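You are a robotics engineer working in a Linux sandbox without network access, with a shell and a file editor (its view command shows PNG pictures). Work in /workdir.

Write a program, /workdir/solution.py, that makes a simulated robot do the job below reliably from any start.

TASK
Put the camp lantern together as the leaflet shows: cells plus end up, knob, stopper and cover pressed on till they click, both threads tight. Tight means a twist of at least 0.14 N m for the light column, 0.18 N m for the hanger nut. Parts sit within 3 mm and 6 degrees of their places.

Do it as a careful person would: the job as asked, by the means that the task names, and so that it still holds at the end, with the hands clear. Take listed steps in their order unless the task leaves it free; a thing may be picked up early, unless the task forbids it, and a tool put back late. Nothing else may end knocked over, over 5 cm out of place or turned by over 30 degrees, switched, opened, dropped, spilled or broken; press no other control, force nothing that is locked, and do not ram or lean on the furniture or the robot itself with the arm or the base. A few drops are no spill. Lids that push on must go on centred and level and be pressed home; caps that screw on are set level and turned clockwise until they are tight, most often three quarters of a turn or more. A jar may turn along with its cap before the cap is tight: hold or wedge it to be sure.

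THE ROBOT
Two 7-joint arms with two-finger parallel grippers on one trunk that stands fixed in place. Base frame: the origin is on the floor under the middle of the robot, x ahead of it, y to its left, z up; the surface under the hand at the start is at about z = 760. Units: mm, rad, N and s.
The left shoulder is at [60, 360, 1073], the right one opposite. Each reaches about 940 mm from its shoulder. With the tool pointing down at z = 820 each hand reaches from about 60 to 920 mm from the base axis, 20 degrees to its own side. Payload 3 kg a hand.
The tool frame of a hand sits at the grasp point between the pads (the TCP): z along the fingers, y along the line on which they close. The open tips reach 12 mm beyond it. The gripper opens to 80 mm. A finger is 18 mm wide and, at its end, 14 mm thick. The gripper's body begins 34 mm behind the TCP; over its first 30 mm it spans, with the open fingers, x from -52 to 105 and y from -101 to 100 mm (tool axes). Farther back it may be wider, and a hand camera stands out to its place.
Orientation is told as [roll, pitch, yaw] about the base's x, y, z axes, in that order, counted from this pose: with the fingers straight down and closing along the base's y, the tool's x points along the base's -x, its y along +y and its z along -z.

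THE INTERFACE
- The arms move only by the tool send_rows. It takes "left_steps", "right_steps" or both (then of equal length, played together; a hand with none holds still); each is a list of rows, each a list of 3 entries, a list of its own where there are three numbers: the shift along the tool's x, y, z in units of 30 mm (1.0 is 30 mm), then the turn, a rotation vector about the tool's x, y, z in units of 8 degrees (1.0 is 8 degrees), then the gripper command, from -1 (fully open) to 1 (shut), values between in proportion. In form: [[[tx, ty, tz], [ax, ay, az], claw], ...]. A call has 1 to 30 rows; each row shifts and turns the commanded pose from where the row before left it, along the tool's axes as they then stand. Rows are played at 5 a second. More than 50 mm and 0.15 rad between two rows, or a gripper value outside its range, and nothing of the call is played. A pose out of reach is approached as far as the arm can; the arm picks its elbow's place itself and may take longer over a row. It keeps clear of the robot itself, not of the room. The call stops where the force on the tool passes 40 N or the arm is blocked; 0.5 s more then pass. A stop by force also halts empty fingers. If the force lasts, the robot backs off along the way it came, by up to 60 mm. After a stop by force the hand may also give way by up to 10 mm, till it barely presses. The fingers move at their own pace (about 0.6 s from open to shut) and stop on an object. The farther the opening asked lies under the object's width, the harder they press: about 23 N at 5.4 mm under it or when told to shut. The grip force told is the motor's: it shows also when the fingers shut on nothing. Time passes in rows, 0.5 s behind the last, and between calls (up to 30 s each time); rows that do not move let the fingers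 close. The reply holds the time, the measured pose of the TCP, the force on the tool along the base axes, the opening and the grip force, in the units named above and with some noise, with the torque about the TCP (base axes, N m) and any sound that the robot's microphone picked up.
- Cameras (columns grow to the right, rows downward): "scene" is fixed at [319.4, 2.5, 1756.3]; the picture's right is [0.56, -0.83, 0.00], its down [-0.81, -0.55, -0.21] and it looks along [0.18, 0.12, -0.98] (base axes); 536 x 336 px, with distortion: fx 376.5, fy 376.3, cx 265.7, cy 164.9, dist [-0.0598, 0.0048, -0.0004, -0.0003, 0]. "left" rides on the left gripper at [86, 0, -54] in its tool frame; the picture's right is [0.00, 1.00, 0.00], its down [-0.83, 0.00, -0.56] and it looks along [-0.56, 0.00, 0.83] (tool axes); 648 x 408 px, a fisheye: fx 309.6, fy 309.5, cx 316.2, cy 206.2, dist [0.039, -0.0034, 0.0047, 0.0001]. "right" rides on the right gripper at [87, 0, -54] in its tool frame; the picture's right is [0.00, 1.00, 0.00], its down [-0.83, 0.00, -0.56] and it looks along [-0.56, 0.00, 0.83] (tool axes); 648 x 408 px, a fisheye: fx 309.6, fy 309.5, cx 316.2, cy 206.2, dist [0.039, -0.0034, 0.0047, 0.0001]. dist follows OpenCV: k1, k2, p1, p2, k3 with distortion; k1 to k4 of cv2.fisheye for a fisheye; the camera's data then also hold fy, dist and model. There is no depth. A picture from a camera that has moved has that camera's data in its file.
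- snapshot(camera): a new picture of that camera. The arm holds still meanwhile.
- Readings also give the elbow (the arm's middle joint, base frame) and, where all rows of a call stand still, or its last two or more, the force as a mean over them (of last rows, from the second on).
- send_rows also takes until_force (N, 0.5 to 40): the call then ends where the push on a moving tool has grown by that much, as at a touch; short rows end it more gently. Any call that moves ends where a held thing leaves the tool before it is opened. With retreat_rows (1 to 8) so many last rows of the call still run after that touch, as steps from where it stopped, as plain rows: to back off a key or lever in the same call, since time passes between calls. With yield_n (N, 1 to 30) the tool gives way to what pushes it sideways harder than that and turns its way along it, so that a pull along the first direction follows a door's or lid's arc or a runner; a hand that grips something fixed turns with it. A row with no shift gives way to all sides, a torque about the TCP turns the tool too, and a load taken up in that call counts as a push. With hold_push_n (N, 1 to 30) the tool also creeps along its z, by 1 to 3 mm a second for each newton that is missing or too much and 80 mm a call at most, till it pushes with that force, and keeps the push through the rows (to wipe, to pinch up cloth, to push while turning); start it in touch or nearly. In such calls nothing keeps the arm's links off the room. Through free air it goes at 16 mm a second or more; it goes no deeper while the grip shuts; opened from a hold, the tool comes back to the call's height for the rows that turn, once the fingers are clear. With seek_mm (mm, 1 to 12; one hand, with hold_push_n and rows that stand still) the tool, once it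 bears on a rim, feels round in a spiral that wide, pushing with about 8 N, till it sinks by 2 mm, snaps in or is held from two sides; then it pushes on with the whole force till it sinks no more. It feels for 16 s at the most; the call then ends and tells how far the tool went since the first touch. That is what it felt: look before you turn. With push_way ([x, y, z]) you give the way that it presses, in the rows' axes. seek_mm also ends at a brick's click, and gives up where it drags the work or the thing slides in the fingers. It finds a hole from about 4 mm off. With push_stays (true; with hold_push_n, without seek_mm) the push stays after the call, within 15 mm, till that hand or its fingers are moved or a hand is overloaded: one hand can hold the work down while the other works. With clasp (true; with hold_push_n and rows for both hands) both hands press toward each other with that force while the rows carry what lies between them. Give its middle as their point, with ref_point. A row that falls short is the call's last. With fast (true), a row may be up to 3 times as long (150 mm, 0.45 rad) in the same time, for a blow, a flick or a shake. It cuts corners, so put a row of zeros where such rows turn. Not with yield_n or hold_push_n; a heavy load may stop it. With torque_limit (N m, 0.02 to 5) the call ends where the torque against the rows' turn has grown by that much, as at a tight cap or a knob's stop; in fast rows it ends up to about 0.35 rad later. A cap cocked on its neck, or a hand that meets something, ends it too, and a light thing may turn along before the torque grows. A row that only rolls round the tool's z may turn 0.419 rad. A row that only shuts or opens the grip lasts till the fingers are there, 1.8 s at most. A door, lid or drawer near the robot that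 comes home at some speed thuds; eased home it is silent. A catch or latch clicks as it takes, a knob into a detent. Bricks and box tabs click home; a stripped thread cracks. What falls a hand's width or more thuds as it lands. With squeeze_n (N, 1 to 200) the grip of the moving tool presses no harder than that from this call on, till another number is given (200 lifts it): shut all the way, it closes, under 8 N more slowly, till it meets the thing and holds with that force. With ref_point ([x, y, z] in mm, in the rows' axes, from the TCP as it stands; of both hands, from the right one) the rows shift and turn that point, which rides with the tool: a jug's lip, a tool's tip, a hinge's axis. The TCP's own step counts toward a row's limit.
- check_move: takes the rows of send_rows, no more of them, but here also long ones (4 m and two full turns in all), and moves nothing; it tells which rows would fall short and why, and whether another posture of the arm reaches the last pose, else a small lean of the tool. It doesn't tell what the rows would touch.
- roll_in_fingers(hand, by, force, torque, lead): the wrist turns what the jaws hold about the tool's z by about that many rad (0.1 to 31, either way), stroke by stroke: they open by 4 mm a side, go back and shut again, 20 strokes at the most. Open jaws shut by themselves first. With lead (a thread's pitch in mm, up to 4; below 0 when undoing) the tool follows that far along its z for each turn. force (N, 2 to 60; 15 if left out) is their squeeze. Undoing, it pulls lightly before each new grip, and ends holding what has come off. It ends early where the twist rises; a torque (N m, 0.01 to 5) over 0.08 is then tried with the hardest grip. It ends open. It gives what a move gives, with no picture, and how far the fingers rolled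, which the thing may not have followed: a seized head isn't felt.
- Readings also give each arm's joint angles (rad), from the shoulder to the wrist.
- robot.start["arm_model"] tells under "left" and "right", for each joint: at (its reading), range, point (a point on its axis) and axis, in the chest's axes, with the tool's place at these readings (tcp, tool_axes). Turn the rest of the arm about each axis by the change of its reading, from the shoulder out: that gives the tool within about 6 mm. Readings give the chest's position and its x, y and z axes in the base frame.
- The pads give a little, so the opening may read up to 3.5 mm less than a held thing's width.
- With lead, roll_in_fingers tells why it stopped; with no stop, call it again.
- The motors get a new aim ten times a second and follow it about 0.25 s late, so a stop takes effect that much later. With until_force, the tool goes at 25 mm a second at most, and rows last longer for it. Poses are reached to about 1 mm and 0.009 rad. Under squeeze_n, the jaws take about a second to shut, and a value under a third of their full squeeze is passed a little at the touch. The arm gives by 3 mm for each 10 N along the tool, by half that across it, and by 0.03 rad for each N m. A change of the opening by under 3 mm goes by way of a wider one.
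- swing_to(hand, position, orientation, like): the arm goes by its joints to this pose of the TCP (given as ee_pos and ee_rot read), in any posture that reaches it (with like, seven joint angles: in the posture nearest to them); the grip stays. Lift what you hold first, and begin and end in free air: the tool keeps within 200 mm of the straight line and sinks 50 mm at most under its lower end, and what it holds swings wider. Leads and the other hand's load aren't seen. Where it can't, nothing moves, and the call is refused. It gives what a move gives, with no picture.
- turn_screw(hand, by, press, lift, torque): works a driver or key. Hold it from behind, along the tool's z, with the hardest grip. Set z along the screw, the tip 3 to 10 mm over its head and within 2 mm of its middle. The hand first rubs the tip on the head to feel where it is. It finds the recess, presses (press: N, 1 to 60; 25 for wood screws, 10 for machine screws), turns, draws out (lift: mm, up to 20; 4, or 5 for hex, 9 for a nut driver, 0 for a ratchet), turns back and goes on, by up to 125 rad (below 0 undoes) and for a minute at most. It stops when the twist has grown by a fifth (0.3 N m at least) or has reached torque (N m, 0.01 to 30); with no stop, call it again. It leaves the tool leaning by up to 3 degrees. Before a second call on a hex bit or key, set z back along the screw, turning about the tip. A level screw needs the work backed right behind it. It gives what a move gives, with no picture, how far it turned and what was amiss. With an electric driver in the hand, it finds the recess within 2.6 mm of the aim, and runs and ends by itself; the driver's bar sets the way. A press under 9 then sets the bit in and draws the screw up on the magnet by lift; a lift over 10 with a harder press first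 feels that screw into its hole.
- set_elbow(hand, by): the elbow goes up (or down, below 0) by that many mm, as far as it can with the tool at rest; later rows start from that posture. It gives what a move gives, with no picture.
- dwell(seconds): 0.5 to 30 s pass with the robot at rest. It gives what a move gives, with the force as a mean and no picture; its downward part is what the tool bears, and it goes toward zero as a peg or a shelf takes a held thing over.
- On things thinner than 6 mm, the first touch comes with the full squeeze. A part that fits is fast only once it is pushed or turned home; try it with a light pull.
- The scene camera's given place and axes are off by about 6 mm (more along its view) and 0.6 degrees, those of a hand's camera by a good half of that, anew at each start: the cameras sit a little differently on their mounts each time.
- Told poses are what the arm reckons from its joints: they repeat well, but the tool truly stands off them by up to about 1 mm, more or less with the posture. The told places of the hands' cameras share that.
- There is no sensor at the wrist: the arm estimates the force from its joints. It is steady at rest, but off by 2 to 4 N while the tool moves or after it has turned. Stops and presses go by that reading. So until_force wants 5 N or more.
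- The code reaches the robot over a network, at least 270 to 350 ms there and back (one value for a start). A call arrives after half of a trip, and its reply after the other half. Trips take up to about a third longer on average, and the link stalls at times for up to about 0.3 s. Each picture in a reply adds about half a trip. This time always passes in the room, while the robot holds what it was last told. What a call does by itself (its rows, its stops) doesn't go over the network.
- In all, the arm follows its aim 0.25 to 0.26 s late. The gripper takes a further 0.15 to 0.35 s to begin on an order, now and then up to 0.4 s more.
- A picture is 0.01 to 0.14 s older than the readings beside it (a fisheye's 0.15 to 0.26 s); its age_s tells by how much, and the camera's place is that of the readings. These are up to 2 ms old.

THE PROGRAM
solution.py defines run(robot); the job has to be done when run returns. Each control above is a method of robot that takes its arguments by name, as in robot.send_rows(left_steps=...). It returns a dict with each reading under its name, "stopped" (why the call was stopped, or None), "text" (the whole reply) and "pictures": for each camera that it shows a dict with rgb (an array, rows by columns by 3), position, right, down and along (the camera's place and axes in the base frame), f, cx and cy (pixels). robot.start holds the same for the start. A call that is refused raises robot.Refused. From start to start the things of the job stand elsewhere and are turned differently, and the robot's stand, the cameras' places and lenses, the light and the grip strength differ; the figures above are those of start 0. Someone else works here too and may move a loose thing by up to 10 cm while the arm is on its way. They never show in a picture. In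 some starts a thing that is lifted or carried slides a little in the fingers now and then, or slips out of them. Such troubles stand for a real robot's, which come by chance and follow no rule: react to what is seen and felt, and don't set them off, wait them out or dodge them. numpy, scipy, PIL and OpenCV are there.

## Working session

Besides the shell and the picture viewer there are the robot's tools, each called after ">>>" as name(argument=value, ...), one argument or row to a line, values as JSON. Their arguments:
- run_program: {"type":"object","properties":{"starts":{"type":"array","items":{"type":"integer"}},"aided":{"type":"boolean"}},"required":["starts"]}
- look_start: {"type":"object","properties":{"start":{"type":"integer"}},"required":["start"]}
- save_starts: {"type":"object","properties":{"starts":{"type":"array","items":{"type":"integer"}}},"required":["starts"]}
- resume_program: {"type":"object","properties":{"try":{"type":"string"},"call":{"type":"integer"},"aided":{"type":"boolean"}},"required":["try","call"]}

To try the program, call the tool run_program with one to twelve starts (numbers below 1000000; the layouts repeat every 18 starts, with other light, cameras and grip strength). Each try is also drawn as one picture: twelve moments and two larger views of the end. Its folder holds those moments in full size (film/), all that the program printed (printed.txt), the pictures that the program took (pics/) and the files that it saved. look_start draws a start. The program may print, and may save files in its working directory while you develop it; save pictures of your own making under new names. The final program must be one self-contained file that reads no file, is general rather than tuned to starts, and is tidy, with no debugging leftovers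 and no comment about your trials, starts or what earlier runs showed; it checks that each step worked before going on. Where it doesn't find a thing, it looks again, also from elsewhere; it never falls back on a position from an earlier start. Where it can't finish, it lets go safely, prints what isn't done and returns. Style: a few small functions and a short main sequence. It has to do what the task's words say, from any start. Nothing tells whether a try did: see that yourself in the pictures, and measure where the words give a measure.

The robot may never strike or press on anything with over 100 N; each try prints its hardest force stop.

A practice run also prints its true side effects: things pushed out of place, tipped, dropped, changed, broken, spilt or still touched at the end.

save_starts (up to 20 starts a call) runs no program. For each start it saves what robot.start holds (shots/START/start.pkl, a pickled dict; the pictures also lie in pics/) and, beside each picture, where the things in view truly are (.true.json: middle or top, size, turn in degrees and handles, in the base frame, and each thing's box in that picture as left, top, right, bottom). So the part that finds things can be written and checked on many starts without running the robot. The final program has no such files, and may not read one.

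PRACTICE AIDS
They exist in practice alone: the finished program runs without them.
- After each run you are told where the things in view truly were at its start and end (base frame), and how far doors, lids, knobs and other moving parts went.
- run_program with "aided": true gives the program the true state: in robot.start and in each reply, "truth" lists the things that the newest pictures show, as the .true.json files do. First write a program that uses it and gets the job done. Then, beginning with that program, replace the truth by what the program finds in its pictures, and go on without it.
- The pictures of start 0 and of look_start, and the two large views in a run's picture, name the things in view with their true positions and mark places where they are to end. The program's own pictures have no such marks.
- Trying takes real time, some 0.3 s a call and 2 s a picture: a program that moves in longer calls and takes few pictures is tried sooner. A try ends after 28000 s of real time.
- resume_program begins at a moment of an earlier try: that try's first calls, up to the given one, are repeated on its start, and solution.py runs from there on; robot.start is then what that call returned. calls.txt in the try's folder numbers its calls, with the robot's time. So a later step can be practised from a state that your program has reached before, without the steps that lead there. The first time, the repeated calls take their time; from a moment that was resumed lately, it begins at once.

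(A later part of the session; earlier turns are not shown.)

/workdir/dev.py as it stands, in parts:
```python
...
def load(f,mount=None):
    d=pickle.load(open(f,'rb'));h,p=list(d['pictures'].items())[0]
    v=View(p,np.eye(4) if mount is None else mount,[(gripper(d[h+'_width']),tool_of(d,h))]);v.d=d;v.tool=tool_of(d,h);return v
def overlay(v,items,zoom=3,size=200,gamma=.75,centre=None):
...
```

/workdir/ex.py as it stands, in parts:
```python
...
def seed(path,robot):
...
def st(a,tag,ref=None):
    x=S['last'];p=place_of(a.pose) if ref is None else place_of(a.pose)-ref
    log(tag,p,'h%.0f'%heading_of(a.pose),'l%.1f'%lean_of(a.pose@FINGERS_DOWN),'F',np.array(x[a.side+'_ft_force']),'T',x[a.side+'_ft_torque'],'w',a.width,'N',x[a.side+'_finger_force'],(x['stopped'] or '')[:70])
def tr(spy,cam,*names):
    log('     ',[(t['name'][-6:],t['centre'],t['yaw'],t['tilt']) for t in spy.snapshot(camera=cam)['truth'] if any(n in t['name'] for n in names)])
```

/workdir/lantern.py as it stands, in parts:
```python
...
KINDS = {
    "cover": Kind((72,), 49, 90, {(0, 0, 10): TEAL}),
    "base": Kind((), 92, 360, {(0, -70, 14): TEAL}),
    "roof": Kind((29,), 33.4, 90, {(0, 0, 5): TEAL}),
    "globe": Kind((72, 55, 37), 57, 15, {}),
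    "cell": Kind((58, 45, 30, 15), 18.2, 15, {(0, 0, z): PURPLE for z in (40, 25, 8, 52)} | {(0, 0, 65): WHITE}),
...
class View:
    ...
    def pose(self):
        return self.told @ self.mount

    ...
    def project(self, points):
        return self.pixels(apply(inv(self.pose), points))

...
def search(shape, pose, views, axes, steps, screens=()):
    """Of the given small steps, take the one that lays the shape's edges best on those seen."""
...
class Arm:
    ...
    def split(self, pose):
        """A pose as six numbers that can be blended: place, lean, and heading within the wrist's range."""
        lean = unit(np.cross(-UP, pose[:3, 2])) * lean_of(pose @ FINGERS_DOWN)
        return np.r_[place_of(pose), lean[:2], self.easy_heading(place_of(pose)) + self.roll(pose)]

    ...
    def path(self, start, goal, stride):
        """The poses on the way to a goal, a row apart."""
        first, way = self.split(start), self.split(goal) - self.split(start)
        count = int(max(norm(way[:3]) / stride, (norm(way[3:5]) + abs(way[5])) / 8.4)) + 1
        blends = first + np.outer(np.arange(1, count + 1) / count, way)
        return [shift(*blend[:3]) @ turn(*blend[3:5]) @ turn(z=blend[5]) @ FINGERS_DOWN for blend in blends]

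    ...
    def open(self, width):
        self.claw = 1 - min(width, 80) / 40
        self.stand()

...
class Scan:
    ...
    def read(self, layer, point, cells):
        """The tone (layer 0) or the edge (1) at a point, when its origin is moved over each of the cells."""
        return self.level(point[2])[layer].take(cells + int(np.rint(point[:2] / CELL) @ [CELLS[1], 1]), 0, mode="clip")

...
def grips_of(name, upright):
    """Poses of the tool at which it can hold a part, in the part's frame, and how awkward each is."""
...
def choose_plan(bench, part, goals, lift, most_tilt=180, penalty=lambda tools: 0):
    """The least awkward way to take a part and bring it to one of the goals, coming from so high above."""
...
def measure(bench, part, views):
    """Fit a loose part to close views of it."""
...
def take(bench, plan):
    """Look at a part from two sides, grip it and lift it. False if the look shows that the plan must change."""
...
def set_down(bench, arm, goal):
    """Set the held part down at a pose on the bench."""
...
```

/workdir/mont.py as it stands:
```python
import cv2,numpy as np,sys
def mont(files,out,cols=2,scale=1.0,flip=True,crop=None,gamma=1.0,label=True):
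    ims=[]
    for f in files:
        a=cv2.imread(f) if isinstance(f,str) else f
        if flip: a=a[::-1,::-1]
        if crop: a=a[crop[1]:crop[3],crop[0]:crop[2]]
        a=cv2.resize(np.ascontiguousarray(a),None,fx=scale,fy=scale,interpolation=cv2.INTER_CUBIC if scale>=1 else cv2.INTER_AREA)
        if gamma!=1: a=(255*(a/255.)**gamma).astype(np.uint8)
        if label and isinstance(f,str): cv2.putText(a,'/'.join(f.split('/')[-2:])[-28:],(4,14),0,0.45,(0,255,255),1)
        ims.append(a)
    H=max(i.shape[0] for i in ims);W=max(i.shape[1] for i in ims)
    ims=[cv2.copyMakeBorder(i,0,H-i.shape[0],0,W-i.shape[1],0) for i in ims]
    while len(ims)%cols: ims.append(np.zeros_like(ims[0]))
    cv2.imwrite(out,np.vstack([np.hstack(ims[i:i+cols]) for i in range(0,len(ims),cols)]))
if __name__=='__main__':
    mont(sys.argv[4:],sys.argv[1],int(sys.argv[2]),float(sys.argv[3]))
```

```bash
cd /workdir; for s in 54 55 74 58; do echo "#### $s"; grep -A1 "feel 9 free" runs/052_start$s/log.txt | grep -v "^--" | awk '/hold/{print}' | awk '!(seen[$4 int(NR/1)]++)' | python -c "
import sys,re
out=[]
for l in sys.stdin:
    v=[float(x) for x in re.search(r'moved \[([^\]]*)\]',l)[1].split()];t=[float(x) for x in re.search(r'turn \[([^\]]*)\]',l)[1].split()]
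    out.append('%s %.1f,%.1f,%.1f/%.0f'%(l.split()[3],*v,t[1]))
print(' | '.join(out))"; done; grep -h "left the tool" runs/0[34]*/printed.txt | head; sed -n 170,178p runs/052_start54/calls.txt;  ls runs/052_start54/pics | grep png | sed -n 38,50p | tr '\n' ' '; grep -A22 "cell has left" runs/052_start54/log.txt | grep "cell\|column"; grep -A22 "column has left" runs/052_start54/log.txt | grep "column"
```

```text
#### 54
knob -0.2,0.2,-0.2/-0 | knob -0.1,0.2,0.1/-0 | column 0.3,-0.3,-0.6/0 | stopper -1.1,-0.0,0.1/2 | stopper 0.4,-0.0,-0.2/0 | cell -0.1,-0.7,0.2/-0 | cell 0.1,0.2,0.0/0 | cell -0.7,-0.3,0.1/-1 | cell 0.4,-0.0,0.3/0 | cell -0.7,-0.3,0.2/-1 | cell 0.2,0.2,-0.2/0 | cell -0.4,-0.4,0.3/-0 | cell 0.3,0.1,-0.1/0 | cover 0.4,0.3,-0.3/-0 | cover -0.1,0.1,-0.1/-0 | column -0.4,-0.6,1.0/-0 | column -0.0,0.1,-0.2/-0 | globe -0.9,-0.2,1.0/0 | globe 0.6,0.2,0.0/0 | rod 0.8,0.5,0.5/1 | rod -0.5,-0.2,1.1/-0 | rod 0.3,0.1,-0.2/0 | rod 0.4,0.2,0.1/0 | rod 0.7,-0.1,-0.1/0 | rod -0.0,-0.0,0.5/-0 | rod -0.1,0.5,0.0/-0 | rod 0.1,0.1,-0.3/0 | roof -0.0,0.1,-0.0/-1 | roof 0.2,-0.1,-0.4/-0 | nut -0.4,-0.1,-1.0/-2 | nut 0.1,0.1,-0.1/0
#### 55
knob -0.2,0.3,-0.9/-1 | knob 0.1,-0.1,-0.0/0 | stopper -0.1,-0.1,-0.6/-0 | stopper -0.0,0.0,-0.2/0 | cell 0.0,-0.2,-0.2/-0 | cell 0.1,0.1,0.3/0 | cell -1.1,0.1,-0.4/-1 | cell 0.2,0.1,-0.4/0 | cell 0.7,-0.0,0.7/0 | cell 0.2,-0.3,-1.2/-2 | cell 0.0,0.8,-1.0/0 | cell 0.1,0.2,0.3/0 | cover 1.2,0.6,0.2/-0 | cover -0.3,-0.4,0.1/-0 | column -0.7,0.5,-0.1/-1 | column 0.2,-0.1,-0.0/0
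#### 74
knob -0.1,-0.3,-0.5/0 | knob 0.1,-0.1,-0.1/-0 | globe -0.4,-0.7,-0.2/-0 | stopper 0.1,-0.1,0.0/0 | stopper 0.1,0.0,-0.2/0 | cell 0.7,-0.5,1.1/1 | cell 0.3,-0.1,0.1/0 | cell -0.3,-0.4,0.8/-0 | cell 0.3,-0.2,0.2/0 | cell -0.9,0.7,0.3/-1 | cell 0.0,0.1,-0.3/0 | cell -1.1,-0.1,-0.1/-1 | cell -0.0,0.0,0.1/-0 | cover 0.5,-0.3,0.1/0 | cover 0.4,-0.0,0.1/0 | column -1.3,-0.8,0.4/-1 | column 0.0,-0.1,-0.5/0 | globe -0.4,-0.9,-0.3/0 | globe -0.2,-0.0,0.5/0 | rod -0.3,0.4,-0.8/-0 | rod 0.0,-0.3,-0.1/0 | rod -0.1,-0.5,-1.0/-0 | rod -0.0,0.0,-0.0/-0 | rod 0.4,-0.9,-0.3/0 | rod -0.1,-0.3,-0.2/-0
#### 58
knob -1.1,0.3,0.1/-3 | knob 0.0,0.1,0.0/0 | stopper 0.0,0.0,0.5/-0 | stopper -0.0,0.0,0.4/-0 | cell -0.2,-0.1,0.1/-0 | cell -0.0,-0.2,0.1/-0 | cell -0.6,0.1,-0.1/-0 | cell 0.5,0.0,0.0/0 | cell -0.3,0.6,0.2/-0 | cell 0.2,-0.1,-0.1/0 | cell -0.4,-0.6,0.3/-0 | cell 0.3,0.0,0.2/0 | cover 0.3,0.1,-0.4/-0 | cover -0.0,-0.3,-0.1/-0 | column -0.7,-0.1,0.8/-1 | column -0.0,0.1,-0.3/-0 | globe -0.2,0.6,-0.2/-0 | globe -0.2,-0.2,-0.2/0 | rod 1.0,0.6,-0.3/1 | rod -0.8,-0.4,0.2/-1 | rod 0.6,0.6,-0.0/0 | rod 0.1,-0.3,-0.2/0 | rod -0.0,-0.5,-0.5/-0 | rod 0.6,-0.1,-0.1/0 | rod 0.1,-0.0,-0.5/0 | rod -0.2,-0.2,-0.2/-0 | roof 0.4,-0.1,-0.3/-0 | roof -0.2,0.1,0.3/-0 | nut -0.4,-0.1,-0.4/-2 | nut 0.2,-0.0,-0.2/0
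[741 1317s]    STOPPED stopped in row 18 (right hand): the held thing left the tool; the commanded pose is now the measured one
[329 605s]    STOPPED stopped in row 1 (left hand): the held thing left the tool; the commanded pose is now the measured one
[829 1362s]    STOPPED stopped in row 3 (left hand): the held thing left the tool; the commanded pose is now the measured one
[983 1787s]    STOPPED stopped in row 1 (right hand): the held thing left the tool; the commanded pose is now the measured one
170 338.5 s snapshot
171 340.3 s send_rows
172 341.4 s send_rows
173 343.4 s send_rows
174 345.3 s send_rows
175 346.9 s send_rows
176 348.2 s send_rows
177 352.2 s send_rows
178 353.2 s send_rows
194_left.png 197_left.png 200_left.png 213_left.png 217_left.png 220_left.png 223_left.png 227_right.png 231_right.png 234_right.png 237_right.png 242_left.png 245_left.png [175 347s] Trouble: the cell has left the fingers.
       cell [591.3 271.1 766. ] y5.0 l0.0 0.43
       cell [590.  382.1 766. ] y0.0 l0.0 0.41
       cell [551.1 358.4 766. ] y0.0 l0.0 0.38
       column [ 353.6 -192.5  766. ] y2.9 l0.0 0.40
[204 398s] === step 3 cell: cell [591.3 271.1 766. ] y5.0 l0.0 left tilt 0 -> [503.8  36.3 772. ] y-113.0 l0.0 cost 0.6 (0s)
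[211 440s]   measure cell [591.  272.1 765.6] y5.0 l0.0 moved [-0.2  1.  -0.4 -0.  -0.  -0. ] ev 0.21 | err [-1.   1.1 -0.9] yaw -90.0 tilt 0
[219 455s]   hold cell tip moved [-0.7 -0.3  0.1] turn [ 0.3 -0.7  0. ] sup 0.79 w 17.5 | err [ 0.1  0.3 -1.1] yaw 152.0 tilt 1
[223 460s]   hold cell tip moved [ 0.4 -0.   0.3] turn [ 0.1  0.4 -0. ] sup 0.78 w 17.5 | err [-0.3  1.1 -1.3] yaw 152.0 tilt 1
[329 630s] Trouble: the column has left the fingers.
       column [ 352.4 -194.3  766. ] y-0.0 l0.0 0.37
[358 682s] === step 7 column: column [ 352.4 -194.3  766. ] y-0.0 l0.0 right tilt 0 -> [527.6  53.9 860.3] y82.1 l0.0 cost 0.0 (0s)
[364 720s]   measure column [ 352.6 -194.2  765.8] y-0.0 l0.0 moved [ 0.2  0.1 -0.2  0.  -0.   0. ] ev 0.26 | err [-0.4 -0.2 -0.5] yaw -166.0 tilt 0
[372 735s]   hold column tip moved [-0.4 -0.6  1. ] turn [ 0.2 -0.4 -0. ] sup 0.70 w 19.2 | err [-0.3  0.9 -1.5] yaw -84.0 tilt 0
[376 739s]   hold column tip moved [-0.   0.1 -0.2] turn [ 0.  -0.1  0. ] sup 0.71 w 19.2 | err [-0.3  0.5 -1.7] yaw -84.0 tilt 0
```

```bash
cd /workdir; for s in 55 74 57; do echo "#### $s"; awk '/Trouble/{p=1} p' runs/052_start$s/log.txt | grep -v "lined\|track\|feel 9 free" | grep -v "^       \(base\|nut\|roof\|cover\|column\)" | cut -c1-175 | head -64; done
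```

```text
#### 55
[356 647s] Trouble: the globe has left the fingers.
[385 702s] stock True 31s cpu
       globe [661.8  70.  971.4] y-7.0 l6.9 0.28
       rod [ 690.8 -146.8  766. ] y0.0 l0.0 0.51
       rod [690.4 -32.9 766. ] y0.0 l0.0 0.50
       rod [690.5 -70.9 766. ] y0.0 l0.0 0.50
       rod [ 690.6 -108.9  766. ] y0.0 l0.0 0.50
[385 702s] === step 8 globe: globe [661.8  70.  971.4] y-7.0 l6.9 left tilt 0 -> [669.1  52.5 854. ] y89.7 l0.0 cost 2.1 (0s)
[392 748s] Trouble: the globe is not where it was seen.
[421 800s] stock True 29s cpu
       globe [674.4 125.5 794.1] y-0.2 l90.0 0.26
       rod [ 692.9 -146.9  766. ] y2.0 l0.0 0.50
       rod [ 692.9 -108.4  766. ] y0.0 l0.0 0.48
       rod [693.  -31.3 766. ] y-3.0 l0.0 0.47
       rod [690.9 -70.9 766. ] y0.0 l0.0 0.47
[421 800s] Trouble: there is no way to fit the globe.
[450 882s] stock True 24s cpu
       globe [674.  125.8 794.1] y-0.5 l89.9 0.37
       rod [ 691.1 -146.8  766. ] y3.5 l0.0 0.52
       rod [690.8 -71.  766. ] y0.0 l0.0 0.52
       rod [ 691.2 -109.   766. ] y0.0 l0.0 0.51
       rod [690.7 -33.1 766. ] y-3.0 l0.0 0.50
[450 882s] Trouble: there is no way to fit the globe.
[450 882s] end cpu 153
#### 74
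[452 794s] Trouble: the globe has left the fingers.
[481 847s] stock True 23s cpu
       globe [ 633.  -159.2  766. ] y4.1 l0.0 0.44
       rod [ 792.5 -182.8  766. ] y0.0 l0.0 0.51
       rod [ 792.7 -221.   766. ] y0.0 l0.0 0.49
       rod [ 792.1 -297.5  766. ] y0.0 l0.0 0.48
       rod [ 792.8 -259.3  766. ] y0.0 l0.0 0.47
[481 847s] === step 8 globe: globe [ 633.  -159.2  766. ] y4.1 l0.0 right tilt 0 -> [679.7 -22.4 854. ] y-57.6 l0.0 cost 1.5 (0s)
[488 884s]   measure globe [ 633.7 -160.7  765.4] y4.1 l0.0 moved [ 0.6 -1.6 -0.6 -0.   0.  -0. ] ev 0.29 | err [ 0.7 -1.7 -0.6] yaw 1.0 tilt 0
[496 898s]   hold globe tip moved [-0.4 -0.9 -0.3] turn [-0.   0.1  0. ] sup 0.72 w 55.0 | err [ 0.5 -1.5 -1.1] yaw -61.0 tilt 0
[500 905s]   hold globe tip moved [-0.2 -0.   0.5] turn [-0.1  0.2 -0. ] sup 0.82 w 55.0 | err [ 0.8 -2.1 -0.7] yaw -61.0 tilt 0
[505 914s]   feel 5 free short [0.3 0.1 0.4] F [-0.2  0.   0.3]
[507 916s]    HEARD snap
[508 917s]   click True push 3.1
[514 924s]   inspect globe height -0.7 ev 0.30 sup 0.90 | err [ 0.4 -2.1 -1.2] yaw -61.0 tilt 0
[514 924s] === step 9 rod: rod [ 792.1 -297.5  766. ] y0.0 l0.0 right tilt 0 -> [677.4  22.6 841.5] y-132.5 l0.0 cost 4.9 (0s)
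[520 934s]   measure rod [ 792.6 -298.4  765.8] y0.0 l0.0 moved [ 0.4 -0.9 -0.2  0.  -0.   0. ] ev 0.33 | err [ 0.6 -1.4  0.3] yaw -90.0 tilt 0
[528 949s]   hold rod tip moved [-0.3  0.4 -0.8] turn [-0.3 -0.2 -0. ] sup 0.97 w 9.3 | err [ 0.1 -0.7  0.7] yaw 137.0 tilt 0
[532 957s]   hold rod tip moved [ 0.  -0.3 -0.1] turn [-0.  0.  0.] sup 0.91 w 9.3 | err [-0.7 -1.   0.7] yaw 137.0 tilt 0
[537 966s]   feel 5 TOUCH short [ 0.2 -0.3 12.9] F [ 0.  -0.1 -0.4]
[538 968s]   feel 8 free short [-0.8  1.   2. ] F [-0.8 -1.9  4.1]
[544 974s]   inspect rod height 0.7 ev 0.33 sup 0.91 | err [-0.3 -0.7  0.1] yaw 137.0 tilt 0
[544 974s] === step 10 rod: rod [ 792.8 -259.3  766. ] y0.0 l0.0 right tilt 0 -> [633.  -25.2 841.8] y-102.6 l0.0 cost 1.0 (0s)
[550 985s]   measure rod [ 792.5 -260.2  765.8] y0.0 l0.0 moved [-0.3 -0.9 -0.2  0.   0.   0. ] ev 0.32 | err [ 0.5 -1.2  0.3] yaw -90.0 tilt 0
[556 997s]    HEARD thud
[556 997s]    STOPPED stopped in row 16 (right hand): the held thing left the tool; the commanded pose is now the measured one
[556 997s] Trouble: the rod has left the fingers.
[585 1047s] stock True 29s cpu
       rod [ 788. -224.  766.] y-3.1 l0.0 0.50
       rod [ 789.1 -185.4  766. ] y-0.0 l0.0 0.38
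       rod [655.3 -57.6 955.9] y-82.9 l0.0 0.24
[585 1047s] === step 10 rod: rod [655.3 -57.6 955.9] y-82.9 l0.0 right tilt 0 -> [633.5 -24.8 842. ] y-102.9 l0.0 cost 1.3 (0s)
[592 1089s] Trouble: the rod is not where it was seen.
[621 1141s] stock False 29s cpu
       rod [ 792.8 -183.7  766. ] y-3.0 l0.0 0.50
       rod [ 792.8 -221.8  766. ] y-3.1 l0.0 0.50
[646 1209s] stock True 51s cpu
       rod [ 792.7 -183.5  766. ] y-3.0 l0.0 0.50
       rod [ 792.9 -221.7  766. ] y-3.1 l0.0 0.49
       rod [ 629.4 -272.9  770.9] y9.4 l88.6 0.36
[646 1209s] === step 10 rod: rod [ 792.9 -221.7  766. ] y-3.1 l0.0 right tilt 0 -> [633.3 -24.3 842. ] y-102.8 l0.0 cost 1.2 (2s)
[652 1249s]   measure rod [ 792.8 -222.2  766. ] y-3.1 l0.0 moved [-0.1 -0.6 -0.  -0.  -0.   0. ] ev 0.30 | err [ 0.8 -1.2  0.5] yaw -90.0 tilt 0
[660 1263s]   hold rod tip moved [-0.1 -0.5 -1. ] turn [ 0.1 -0.  -0. ] sup 0.87 w 9.3 | err [-0.7 -1.9  1. ] yaw 171.0 tilt 1
[664 1271s]   hold rod tip moved [-0.  0. -0.] turn [-0.2 -0.  -0. ] sup 0.92 w 9.3 | err [-0.7 -1.5  0.6] yaw 171.0 tilt 1
[669 1280s]   feel 5 TOUCH short [ 0.1  0.1 12.8] F [-0.1  0.1  0.1]
[670 1281s]   feel 8 free short [0.3 0.3 2.1] F [ 0.5 -0.7  1.5]
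[676 1288s]   inspect rod height 0.7 ev 0.35 sup 0.90 | err [-0.3 -2.  -0. ] yaw 171.0 tilt 0
[676 1288s] === step 11 rod: rod [ 792.7 -183.5  766. ] y-3.0 l0.0 right tilt 0 -> [681.3 -70.6 841.8] y-27.5 l0.0 cost 1.5 (1s)
[682 1299s]   measure rod [ 792.9 -184.2  766. ] y-3.0 l0.0 moved [ 0.2 -0.7 -0.  -0.   0.   0. ] ev 0.32 | err [ 0.9 -1.2  0.5] yaw -90.0 tilt 0
[690 1312s]   hold rod tip moved [ 0.4 -0.9 -0.3] turn [ 0.2  0.3 -0. ] sup 0.86 w 9.0 | err [ 1.4 -1.8  0.7] yaw -116.0 tilt 0
[694 1320s]   hold rod tip moved [-0.1 -0.3 -0.2] turn [-0. -0.  0.] sup 0.79 w 9.0 | err [ 1.3 -1.9  0.4] yaw -116.0 tilt 0
[699 1330s]   feel 5 TOUCH short [ 0.9 -0.4  1.8] F [0.1 0.9 0.5]
[705 1336s]   inspect rod height 0.1 ev 0.27 sup 0.80 | err [ 0.2 -2.2 -0.1] yaw -116.0 tilt 0
[705 1336s] === step 12 rod: roof [ 675.4 -307.8  766. ] y9.4 l0.0 right tilt 0 -> [ 600.8 -147.8  766. ] y0.0 l0.0 cost 16.0 (3s)
[711 1350s]   measure roof [ 675.3 -308.2  765.5] y9.4 l0.0 moved [-0.1 -0.4 -0.5  0.  -0.   0. ] ev 0.32 | err [ 0.3 -1.2  0. ] yaw 99.0 tilt 0
[717 1359s]    STOPPED stopped in row 2 (right hand): the held thing left the tool; the commanded pose is now the measured one
[717 1359s] Trouble: the roof has left the fingers.
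[717 1359s] end cpu 214
#### 57
[193 365s] Trouble: the right hand was stopped on its way.
[222 415s] stock True 33s cpu
       globe [372.1  54.3 766. ] y-180.0 l12.0 0.48
       cell [ 324.2 -250.7  770.3] y89.3 l91.2 0.24
       rod [ 642.6 -108.8  766. ] y0.0 l0.0 0.51
       rod [ 642.7 -146.7  766. ] y0.0 l0.0 0.51
       rod [642.4 -32.7 766. ] y5.5 l0.0 0.50
       rod [642.4 -70.7 766. ] y0.0 l0.0 0.50
[222 415s] === step 5 cell: cell [ 324.2 -250.7  770.3] y89.3 l91.2 right tilt 48 -> [ 420.8 -102.8  766. ] y0.0 l0.0 cost 7.7 (0s)
[232 469s] Trouble: the cell is not where it was seen.
[261 519s] stock False 38s cpu
       globe [372.   54.6 766.1] y178.0 l11.8 0.52
       rod [642.4 -33.2 766. ] y5.5 l0.0 0.44
       rod [ 642.3 -147.2  766. ] y0.0 l0.0 0.43
       rod [ 642.4 -109.1  766. ] y0.0 l0.0 0.43
       rod [642.5 -71.1 766. ] y0.0 l0.0 0.42
[286 591s] stock False 64s cpu
       globe [371.9  54.2 766. ] y178.1 l11.8 0.50
       rod [642.4 -33.1 766. ] y5.5 l0.0 0.48
       rod [ 642.3 -147.1  766. ] y0.0 l0.0 0.46
       rod [642.3 -71.1 766. ] y0.0 l0.0 0.46
       rod [ 642.2 -109.1  766. ] y0.0 l0.0 0.46
[311 662s] stock False 86s cpu
       globe [371.9  54.1 765.9] y177.9 l11.9 0.50
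       rod [642.5 -33.  766. ] y5.6 l0.0 0.49
       rod [ 642.3 -147.1  766. ] y0.1 l0.0 0.48
       rod [642.4 -71.1 766. ] y0.0 l0.0 0.47
       rod [ 642.3 -109.   766. ] y0.1 l0.0 0.47
[311 662s] Trouble: no cell is in sight.
[340 742s] stock False 29s cpu
       globe [371.9  54.1 765.6] y178.7 l11.9 0.48
       rod [ 642.3 -108.8  766. ] y0.1 l0.0 0.50
       rod [642.3 -32.8 766. ] y5.6 l0.0 0.50
       rod [ 642.3 -146.8  766. ] y-2.9 l0.0 0.50
       rod [642.3 -70.7 766. ] y0.0 l0.0 0.50
[365 812s] stock False 57s cpu
       globe [371.7  54.3 765.5] y178.5 l11.8 0.51
       rod [642.2 -32.8 766. ] y5.6 l0.0 0.48
       rod [ 642.3 -108.8  766. ] y0.1 l0.0 0.48
       rod [ 642.3 -146.8  766. ] y-2.9 l0.0 0.48
       rod [642.2 -70.8 766. ] y0.1 l0.0 0.47
[390 884s] stock False 78s cpu
       globe [371.8  54.3 765.4] y178.7 l11.8 0.50
       rod [642.3 -32.7 766. ] y5.6 l0.0 0.49
       rod [ 642.3 -146.8  766. ] y-2.9 l0.0 0.48
       rod [642.3 -70.8 766. ] y0.1 l0.0 0.48
       rod [ 642.3 -108.8  766. ] y0.1 l0.0 0.47
[390 884s] Trouble: no cell is in sight.
[390 884s] end cpu 449
```

```bash
cd /workdir; sed -n 1,22p runs/052_start57/log.txt | cut -c1-120; grep -B8 "Trouble: the right hand was stopped" runs/052_start57/log.txt | cut -c1-200;  for s in 54 61 59 62 66; do echo "### $s"; grep -B5 "Trouble: the \(left hand\|lantern\|fingers\)\|Trouble: there" runs/052_start$s/log.txt | grep -v "^       " | cut -c1-220; done
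```

```text
[26 44s] stock True 12s cpu
[38 77s] mount [-0.7, -0.34, 7.17, 0.23, 0.23, -0.42] support 0.86 8
[51 105s] mount [-0.65, 0.83, 2.83, 0.11, -0.21, -0.18] support 0.89 8
[51 105s] stock True 35s cpu
       base [599.6 111.4 766. ] y8.0 l0.0 0.45
       cover [500.1 357.5 766. ] y3.5 l0.0 0.54
       roof [ 508.6 -218.8  766. ] y0.4 l0.0 0.52
       globe [372.2  54.  765.3] y178.2 l12.0 0.43
       cell [686.3 234.6 766. ] y0.0 l0.0 0.40
       cell [642.3 309.5 766. ] y0.0 l0.0 0.39
       cell [642.5 347.6 766. ] y-0.0 l0.0 0.38
       cell [ 322.  -247.5  772.6] y89.8 l93.2 0.28
       stopper [544.5  -1.9 766. ] y102.4 l0.0 0.43
       knob [ 397.5 -121.6  766. ] y-2.9 l0.0 0.41
       column [463.4 -15.6 766. ] y-5.0 l0.0 0.39
       nut [561.6 -77.7 766. ] y0.0 l0.0 0.43
       rod [642.6 -33.1 766. ] y5.5 l0.0 0.45
       rod [ 642.5 -147.2  766. ] y0.0 l0.0 0.43
       rod [642.5 -71.2 766. ] y0.0 l0.0 0.42
       rod [ 642.5 -109.2  766. ] y0.0 l0.0 0.42
[51 105s] drawing None 1.5
[51 105s] === step 0 knob: knob [ 397.5 -121.6  766. ] y-2.9 l0.0 left tilt 0 -> [586.5  45.9 788. ] y-82.0 l0.0 cost 1.
[182 341s]   hold cell tip moved [0.2 0.2 0.1] turn [0.  0.1 0. ] sup 0.86 w 17.4 | err [-0.   0.1 -1.3] yaw 174.0 tilt 0
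[182 341s]   track [599.6 112.  765.2] y8.4 l0.0 moved [ 0.1  0.  -0.1 -0.  -0.   0. ] sup 0.79 | err [-0.1  0.1 -0.8] yaw 9.0 tilt 0
[184 345s]   lined [ 0.2  0.  34.3]
[185 348s]   feel 5 TOUCH short [-0.1 -0.3  0.4] F [-0.3 -2.1  0.3]
[191 355s]   track [599.5 112.2 765. ] y8.4 l0.0 moved [-0.1  0.2 -0.2 -0.  -0.  -0. ] sup 0.80 | err [-0.2  0.3 -0.9] yaw 8.0 tilt 0
[191 355s]   inspect cell height -0.3 ev 0.19 sup 0.76 | err [-0.2  0.3 -1.8] yaw 174.0 tilt 0
[191 355s] === step 5 cell: cell [ 322.  -247.5  772.6] y89.8 l93.2 right tilt 48 -> [ 420.8 -102.8  766. ] y0.0 l0.0 cost 7.7 (0s)
[193 365s]    OUT OF REACH
[193 365s] Trouble: the right hand was stopped on its way.
### 54
[507 958s]   feel 8 free short [0.2 0.  1.3] F [-1.8  1.3  2.8]
[513 965s]   track [527.6  54.5 766.8] y81.5 l0.0 moved [-0.2  0.   0.1  0.   0.   0. ] sup 0.64 | err [-0.6  1.1  0.8] yaw 82.0 tilt 0
[513 965s]   inspect rod height -0.1 ev 0.23 sup 0.71 | err [-0.1  1.   0.2] yaw -50.0 tilt 0
[513 965s] === step 10 rod: rod [591.2 -71.8 766. ] y-3.0 l0.0 left tilt 0 -> [490.1  26.8 842.8] y126.5 l0.0 cost 0.7 (0s)
[517 973s]    OUT OF REACH
[517 973s] Trouble: the left hand was stopped on its way.
### 61
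[78 174s] === step 1 stopper: stopper [347.5 185.  760. ] y167.3 l0.0 left tilt 10 -> [573.6 166.2 780.2] y-172.5 l0.0 cost 5.0 (0s)
[84 183s]   measure stopper [356.7 179.6 770.8] y-36.9 l92.4 moved [-10.3   3.2  10.8  10.1  91.9  -8.9] ev 0.21 | err [ 0.2 -0.   0.3] yaw 160.0 tilt 90
[84 183s] === step 1 stopper: stopper [356.7 179.6 770.8] y-36.9 l92.4 left tilt 48 -> [397.6 116.2 767.2] y0.0 l12.0 cost 11.4 (1s)
[91 201s]    OUT OF REACH
[93 211s]    OUT OF REACH
[93 211s] Trouble: the left hand was stopped on its way.
--
[122 260s] === step 1 stopper: stopper [358.5 177.1 774.1] y119.4 l89.6 left tilt 60 -> [397.6  -0.8 767.2] y0.0 l12.0 cost 13.0 (1s)
[127 303s]    OUT OF REACH
[127 303s] Trouble: the left hand was stopped on its way.
### 59
[51 107s] drawing ('left', array([ 21., -21.,   0.]), array([-130.,    0.,    0.]), '[662.5 -45.8 766. ] y-174.5 l0.0') 5.4
[57 148s]   track [780.5 -53.1 765.6] y159.4 l0.2 moved [-0.  0. -0. -0.  0. -0.] sup 0.86 | err [-0.9 -0.1 -0.3] yaw 159.0 tilt 0
[62 157s]   lined [ 1.  -0.2  6.4]
[63 159s]   feel 5 free short [ 0.9 -0.1  0.5] F [-1.4  0.   0. ]
[64 165s]   feel 18 TOUCH short [28.6 -7.3  5.5] F [-0.1  0.4 -2. ]
[67 167s] Trouble: the lantern is not where it was seen.
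### 62
[51 104s] drawing None 3.3
[51 104s] === step 0 knob: knob [335.1 -79.9 766. ] y0.0 l0.0 left tilt 0 -> [557.3 -33.3 788. ] y111.3 l0.0 cost 1.9 (0s)
[57 145s]   measure knob [332.4 -83.3 760. ] y0.0 l0.0 moved [-2.7 -3.5 -6.  -0.   0.   0. ] ev 0.15 | err [-51.6  48.7  -6.7] yaw -178.0 tilt 0
[60 149s]   feel 9 free short [-0.1  0.6 -0.6] F [ 0.6  0.4 -0.8]
[61 151s] Trouble: the fingers found no knob.
--
[90 204s] drawing None 3.3
[90 204s] Trouble: there is no way to fit the knob.
### 66
[238 449s]   track [702.2 -54.7 766.1] y-28.0 l0.3 moved [ 0.1  0.2  0.2 -0.  -0.  -0. ] sup 0.71 | err [ 0.7 -0.9  0. ] yaw -28.0 tilt 0
[238 449s]   inspect cell height -0.6 ev 0.17 sup 0.79 | err [ 0.9 -1.3 -1.2] yaw -146.0 tilt 0
[238 449s] === step 6 cover: cover [558.5 211.3 766. ] y73.3 l0.0 left tilt 0 -> [702.2 -54.9 796.1] y-28.0 l0.3 cost 1.4 (0s)
[244 459s]   measure cover [560.7 210.1 766. ] y73.0 l0.0 moved [-0.6 -2.5  0.   0.   0.  -0.3] ev 0.20 | err [-42.3  48.1  -0.1] yaw 164.0 tilt 0
[247 465s]   feel 9 free short [-0.3  0.2 -0.6] F [0.3 0.3 0.9]
[248 467s] Trouble: the fingers found no cover.
```

```bash
cd /workdir; cat > t19.py <<'EOF'
from dev import *
import wrap
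ims=[]
for f,pt in (('052_start57/d0222_stock',(727,102,778)),('052_start74/d0621_stock',(706,-104,797)),('052_start55/d0450_stock',(690,126,794))):
    b,vs=pickle.load(open(f'runs/{f}.pkl','rb'))
    vs=sorted(vs,key=lambda v:norm(v.project(np.array([pt],float))[0]-[316,230]))[:4]
    for v in vs: ims.append(overlay(v,[],zoom=2.5,size=150,centre=v.project(np.array([pt],float))[0]))
mont(ims,'v/a.png',4)
EOF
python t19.py
```

```text
(no output)
```

View /workdir/v/a.png

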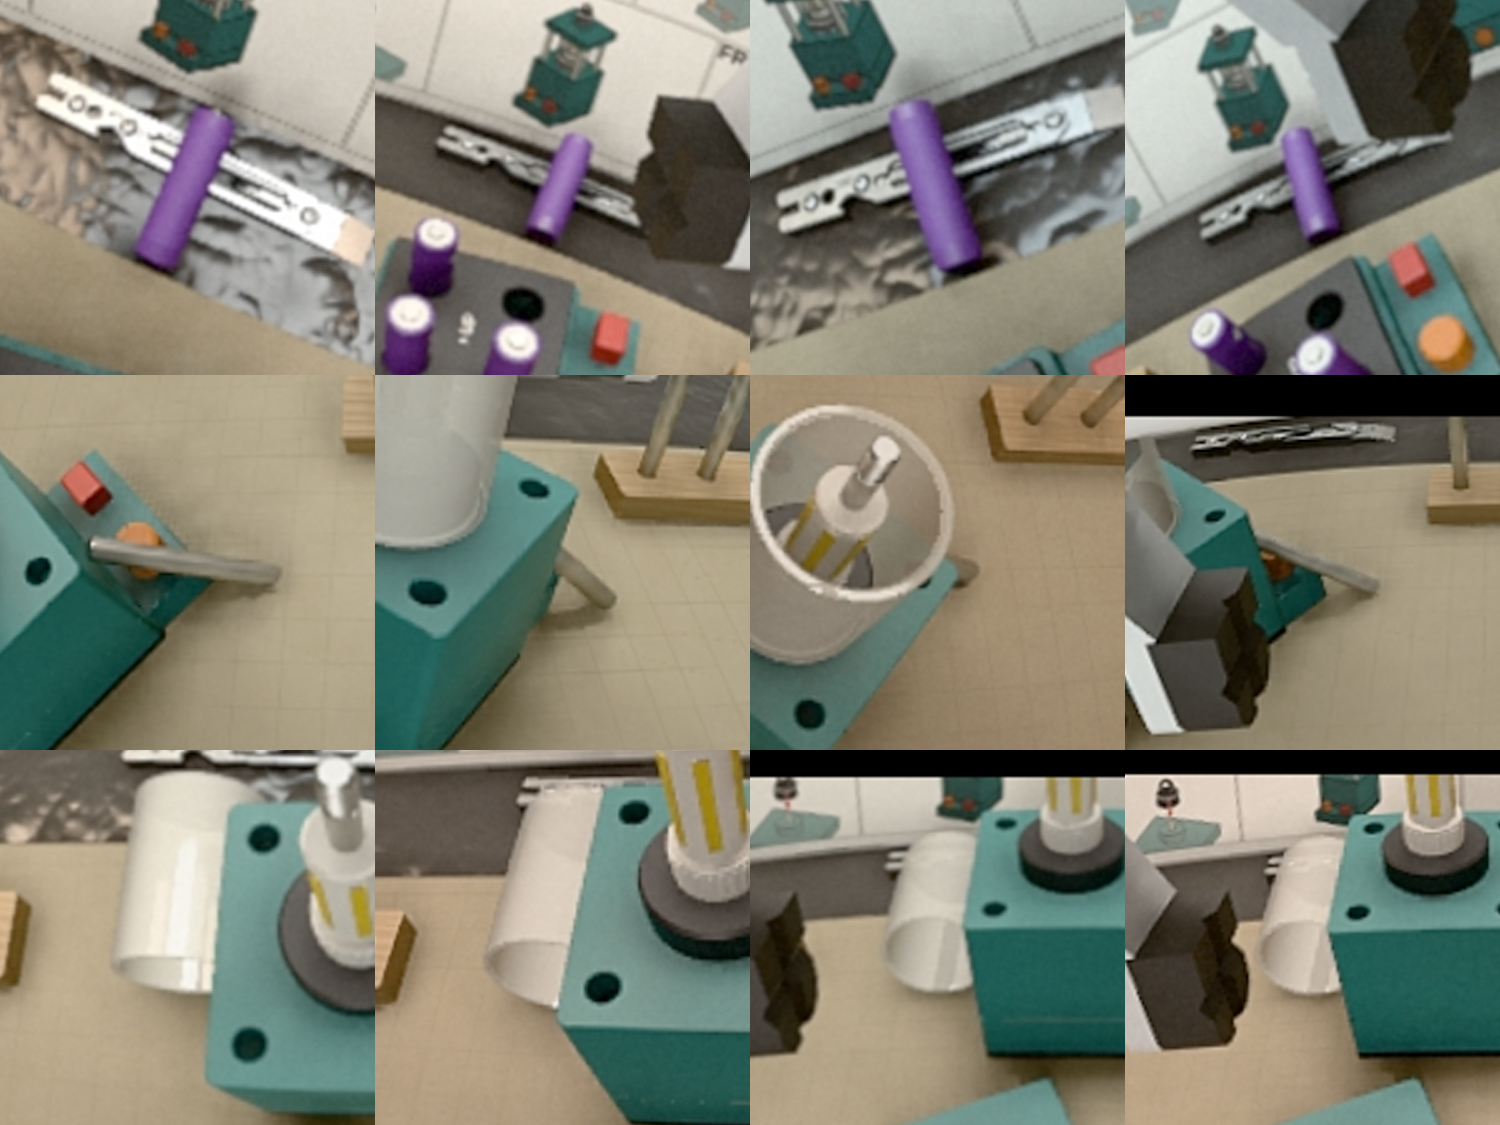

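```bash
cd /workdir; for d in runs/03[0-5]_*; do grep "hold " $d/printed.txt | python -c "
import sys,re
n=0
for l in sys.stdin:
    try: v=[float(x) for x in re.search(r'moved \[([^\]]*)\]',l)[1].split()];t=[float(x) for x in re.search(r'turn \[([^\]]*)\]',l)[1].split()]
    except: continue
    n+=1
    if v[2]>2 or abs(t[1])>4: print('$d'[5:],l.strip()[:150])
"; done | head -30; grep -B3 "left the tool" runs/03*/printed.txt | grep "measure\|left the" | cut -c1-150; sed -n 162,171p runs/052_start54/calls.txt | tr '\n' ';'; ls runs/052_start54/d016*
cat > solution.py <<'EOF'
import sys; sys.path.insert(0,'/workdir')
from ex import *
def run(robot):
    b,spy=seed('runs/052_start54/d0164_plan.pkl',robot)
    L.KINDS['cell']=L.KINDS['cell']._replace(grips=(38,45,30,15));L.grips_of.cache_clear()
    for k in range(3):
        part=min((p for p in b.loose if p.name=='cell'),key=lambda p:norm(p.middle-[551,357,799]))
        plan=choose_plan(b,part,part.pose[None].copy(),60)
        try:
            L.take(b,plan);a=plan.arm;st(a,'lifted');tr(spy,a.side,'cell')
            L.measure(b,part,[L.set_down(b,a,plan.goal)])
        except Trouble as t: print(t);tr(spy,plan.arm.side,'cell');break
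    print(open('log.txt').read())
EOF
```

```text
030_start1 [46 146s]   hold knob tip moved [ 1.4 -0.2 -0.2] turn [0.1 6.6 0. ] sup 0.76 36 w 18.9 | err [0.7 0.7 0.1] yaw 73.0 tilt 1
030_start1 [49 149s]   hold knob tip moved [-3.1 -0.1  1. ] turn [ 0.  -8.8  0. ] sup 0.81 34 w 18.9 | err [ 3.3  1.6 -1. ] yaw 73.0 tilt 6
030_start1 [56 157s]   hold knob tip moved [ 2.6 -0.2 -1.9] turn [0.  8.4 0. ] sup 0.83 33 w 18.9 | err [1.3 0.7 0.5] yaw 73.0 tilt 3
030_start1 [439 787s]   hold rod tip moved [ 11.2   0.3 -11.2] turn [-0.2  7.4  0.1] sup 0.34 79 w 9.1 | err [-9.1 -2.7  6.1] yaw -178.0 tilt 4
030_start1 [505 862s]   hold rod tip moved [-11.1   0.8  10.3] turn [-0.3 -8.4  0.1] sup 0.84 80 w 9.1 | err [-0.5 -2.9 -1. ] yaw -88.0 tilt 10
030_start12 [63 180s]   hold knob tip moved [ 0.5 -0.1 -1.3] turn [0.  6.6 0. ] sup 0.83 32 w 18.9 | err [0.8 0.9 0.2] yaw 177.0 tilt 1
030_start12 [189 377s]   hold cell tip moved [-0.5  0.1  4.1] turn [ 0.  1. -0.] sup 0.90 102 w 17.6 | err [ 1.1 -1.1 -2. ] yaw -152.0 tilt 1
030_start12 [620 1097s]   hold roof tip moved [ 0.2 -0.4  6.4] turn [ 0.1 -0.1  0. ] sup 0.84 279 w 32.3 | err [-0.3  0.2 -0.1] yaw -121.0 tilt 0
030_start13 [46 140s]   hold knob tip moved [-0.5  0.1 -0.2] turn [-0.   6.2 -0. ] sup 0.79 32 w 19.0 | err [ 0.3 -0.9 -0.8] yaw -8.0 tilt 1
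030_start13 [456 804s]   hold rod tip moved [-11.5   0.2   1. ] turn [-0.2 -6.2 -0. ] sup 0.64 71 w 9.2 | err [-2.1  3.8  0.9] yaw -56.0 tilt 0
030_start17 [411 731s]   hold rod tip moved [ 4.2  0.3 -0.9] turn [-0.1  5.2 -0. ] sup 0.34 76 w 9.0 | err [ 1.7 -0.7 -1.2] yaw -86.0 tilt 1
035_start39 [149 272s]   hold stopper tip moved [-2.2  0.1  1.9] turn [-0.  5.  0.] sup 0.50 w 19.0
runs/030_start12/printed.txt:[741 1317s]    STOPPED stopped in row 18 (right hand): the held thing left the tool; the commanded pose is now the measur
runs/030_start17/printed.txt:[329 605s]    STOPPED stopped in row 1 (left hand): the held thing left the tool; the commanded pose is now the measured 
runs/035_start39/printed.txt:[829 1362s]    STOPPED stopped in row 3 (left hand): the held thing left the tool; the commanded pose is now the measured
runs/035_start53/printed.txt:[983 1787s]    STOPPED stopped in row 1 (right hand): the held thing left the tool; the commanded pose is now the measure
162 327.0 s send_rows;163 328.0 s send_rows;164 328.4 s snapshot;165 332.4 s send_rows;166 333.4 s send_rows;167 333.8 s snapshot;168 337.2 s send_rows;169 338.2 s send_rows;170 338.5 s snapshot;171 340.3 s send_rows;runs/052_start54/d0164_inspect.pkl
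runs/052_start54/d0164_plan.pkl
runs/052_start54/d0164_track.pkl
```

>>> resume_program(
  try="052_start54",
  call=164,
  aided=true,
)

```text
start 54: the program ran to its end; ended at 361 s after 24 calls; force stops 0; side effects: none; picture: runs/053_start54/film.png
truly, at the start (base frame, mm): lantern base middle [544.0, 52.0, 785.0], turned 82.0 degrees; purple cell middle [591.0, 382.0, 799.0], turned 165.0 degrees; purple cell middle [552.0, 357.0, 799.0], turned 157.0 degrees; purple cell middle [592.0, 271.0, 799.0], turned -90.0 degrees; purple cell middle [608.0, 153.0, 799.0], turned 41.0 degrees; frosted globe middle [329.0, -90.0, 803.0], turned -124.0 degrees; guard rod middle [592.0, -33.0, 808.0], turned -90.0 degrees; guard rod middle [592.0, -71.0, 808.0], turned -90.0 degrees; guard rod middle [592.0, -109.0, 808.0], turned -90.0 degrees; guard rod middle [592.0, -147.0, 808.0], turned -90.0 degrees; lantern roof middle [446.0, -85.0, 778.0], turned 85.0 degrees; dimmer knob middle [310.0, -158.0, 768.0], turned -175.0 degrees; port stopper middle [387.0, 134.0, 776.0], turned -153.0 degrees; battery cover middle [439.0, 353.0, 802.0], turned 149.0 degrees; light column middle [432.0, 53.0, 813.0], turned -177.0 degrees; hanger nut middle [377.0, 80.0, 783.0], turned -66.0 degrees
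truly, at the end (base frame, mm): lantern base middle [544.0, 52.0, 785.0], turned 82.0 degrees; purple cell middle [591.0, 382.0, 799.0], turned 165.0 degrees; purple cell middle [551.0, 356.0, 799.0], turned 157.0 degrees; purple cell middle [592.0, 271.0, 799.0], turned -90.0 degrees; purple cell middle [510.0, 77.0, 805.0], turned -27.0 degrees; frosted globe middle [329.0, -90.0, 803.0], turned -124.0 degrees; guard rod middle [592.0, -33.0, 808.0], turned -90.0 degrees; guard rod middle [592.0, -71.0, 808.0], turned -90.0 degrees; guard rod middle [592.0, -109.0, 808.0], turned -90.0 degrees; guard rod middle [592.0, -147.0, 808.0], turned -90.0 degrees; lantern roof middle [446.0, -85.0, 778.0], turned 85.0 degrees; dimmer knob middle [587.0, 23.0, 796.0], turned 41.0 degrees; port stopper middle [594.0, 67.0, 792.0], turned 81.0 degrees; battery cover middle [439.0, 353.0, 802.0], turned 149.0 degrees; light column middle [353.0, -194.0, 813.0], turned -172.0 degrees; hanger nut middle [377.0, 80.0, 783.0], turned -66.0 degrees
the cell is not where it was seen
[6 338s]   measure cell [551.3 357.7 765.6] y0.0 l0.0 moved [-0.1  0.5 -0.4 -0.  -0.  -0. ] ev 0.23 | err [-0.7  0.7 -0.9] yaw 157.0 tilt 0
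[9 344s]   feel 9 free short [-0.1  0.9  0.9] F [0.5 1.3 0.9]
[11 347s] lifted [551.3 358.3 828.4] h0 l0.5 F [-0.2  0.8 -0.8] T [-0.19, 0.08, -0.11] w 17.7 N 27.7 
[12 347s]       [('e cell', [591.0, 382.0, 799.0], 165.0, 0), ('e cell', [553.0, 358.0, 799.0], 157.0, 1), ('e cell', [592.0, 271.0, 799.0], -90.0, 0), ('e cell', [510.0, 77.0, 805.0], -27.0, 0)]
[15 350s]   hold cell tip moved [ 0.1  0.7 -0. ] turn [-0.2  0.2 -0. ] sup 0.34 w 17.5 | err [-0.6  0.4 23. ] yaw 157.0 tilt 1
[17 353s]   feel 5 TOUCH short [ 0.8 -0.3 27.2] F [-1.1  0.2  1.7]
[24 360s]       [('e cell', [591.0, 382.0, 799.0], 165.0, 0), ('e cell', [551.0, 356.0, 799.0], 157.0, 0), ('e cell', [592.0, 271.0, 799.0], -90.0, 0), ('e cell', [510.0, 77.0, 805.0], -27.0, 0)]
```

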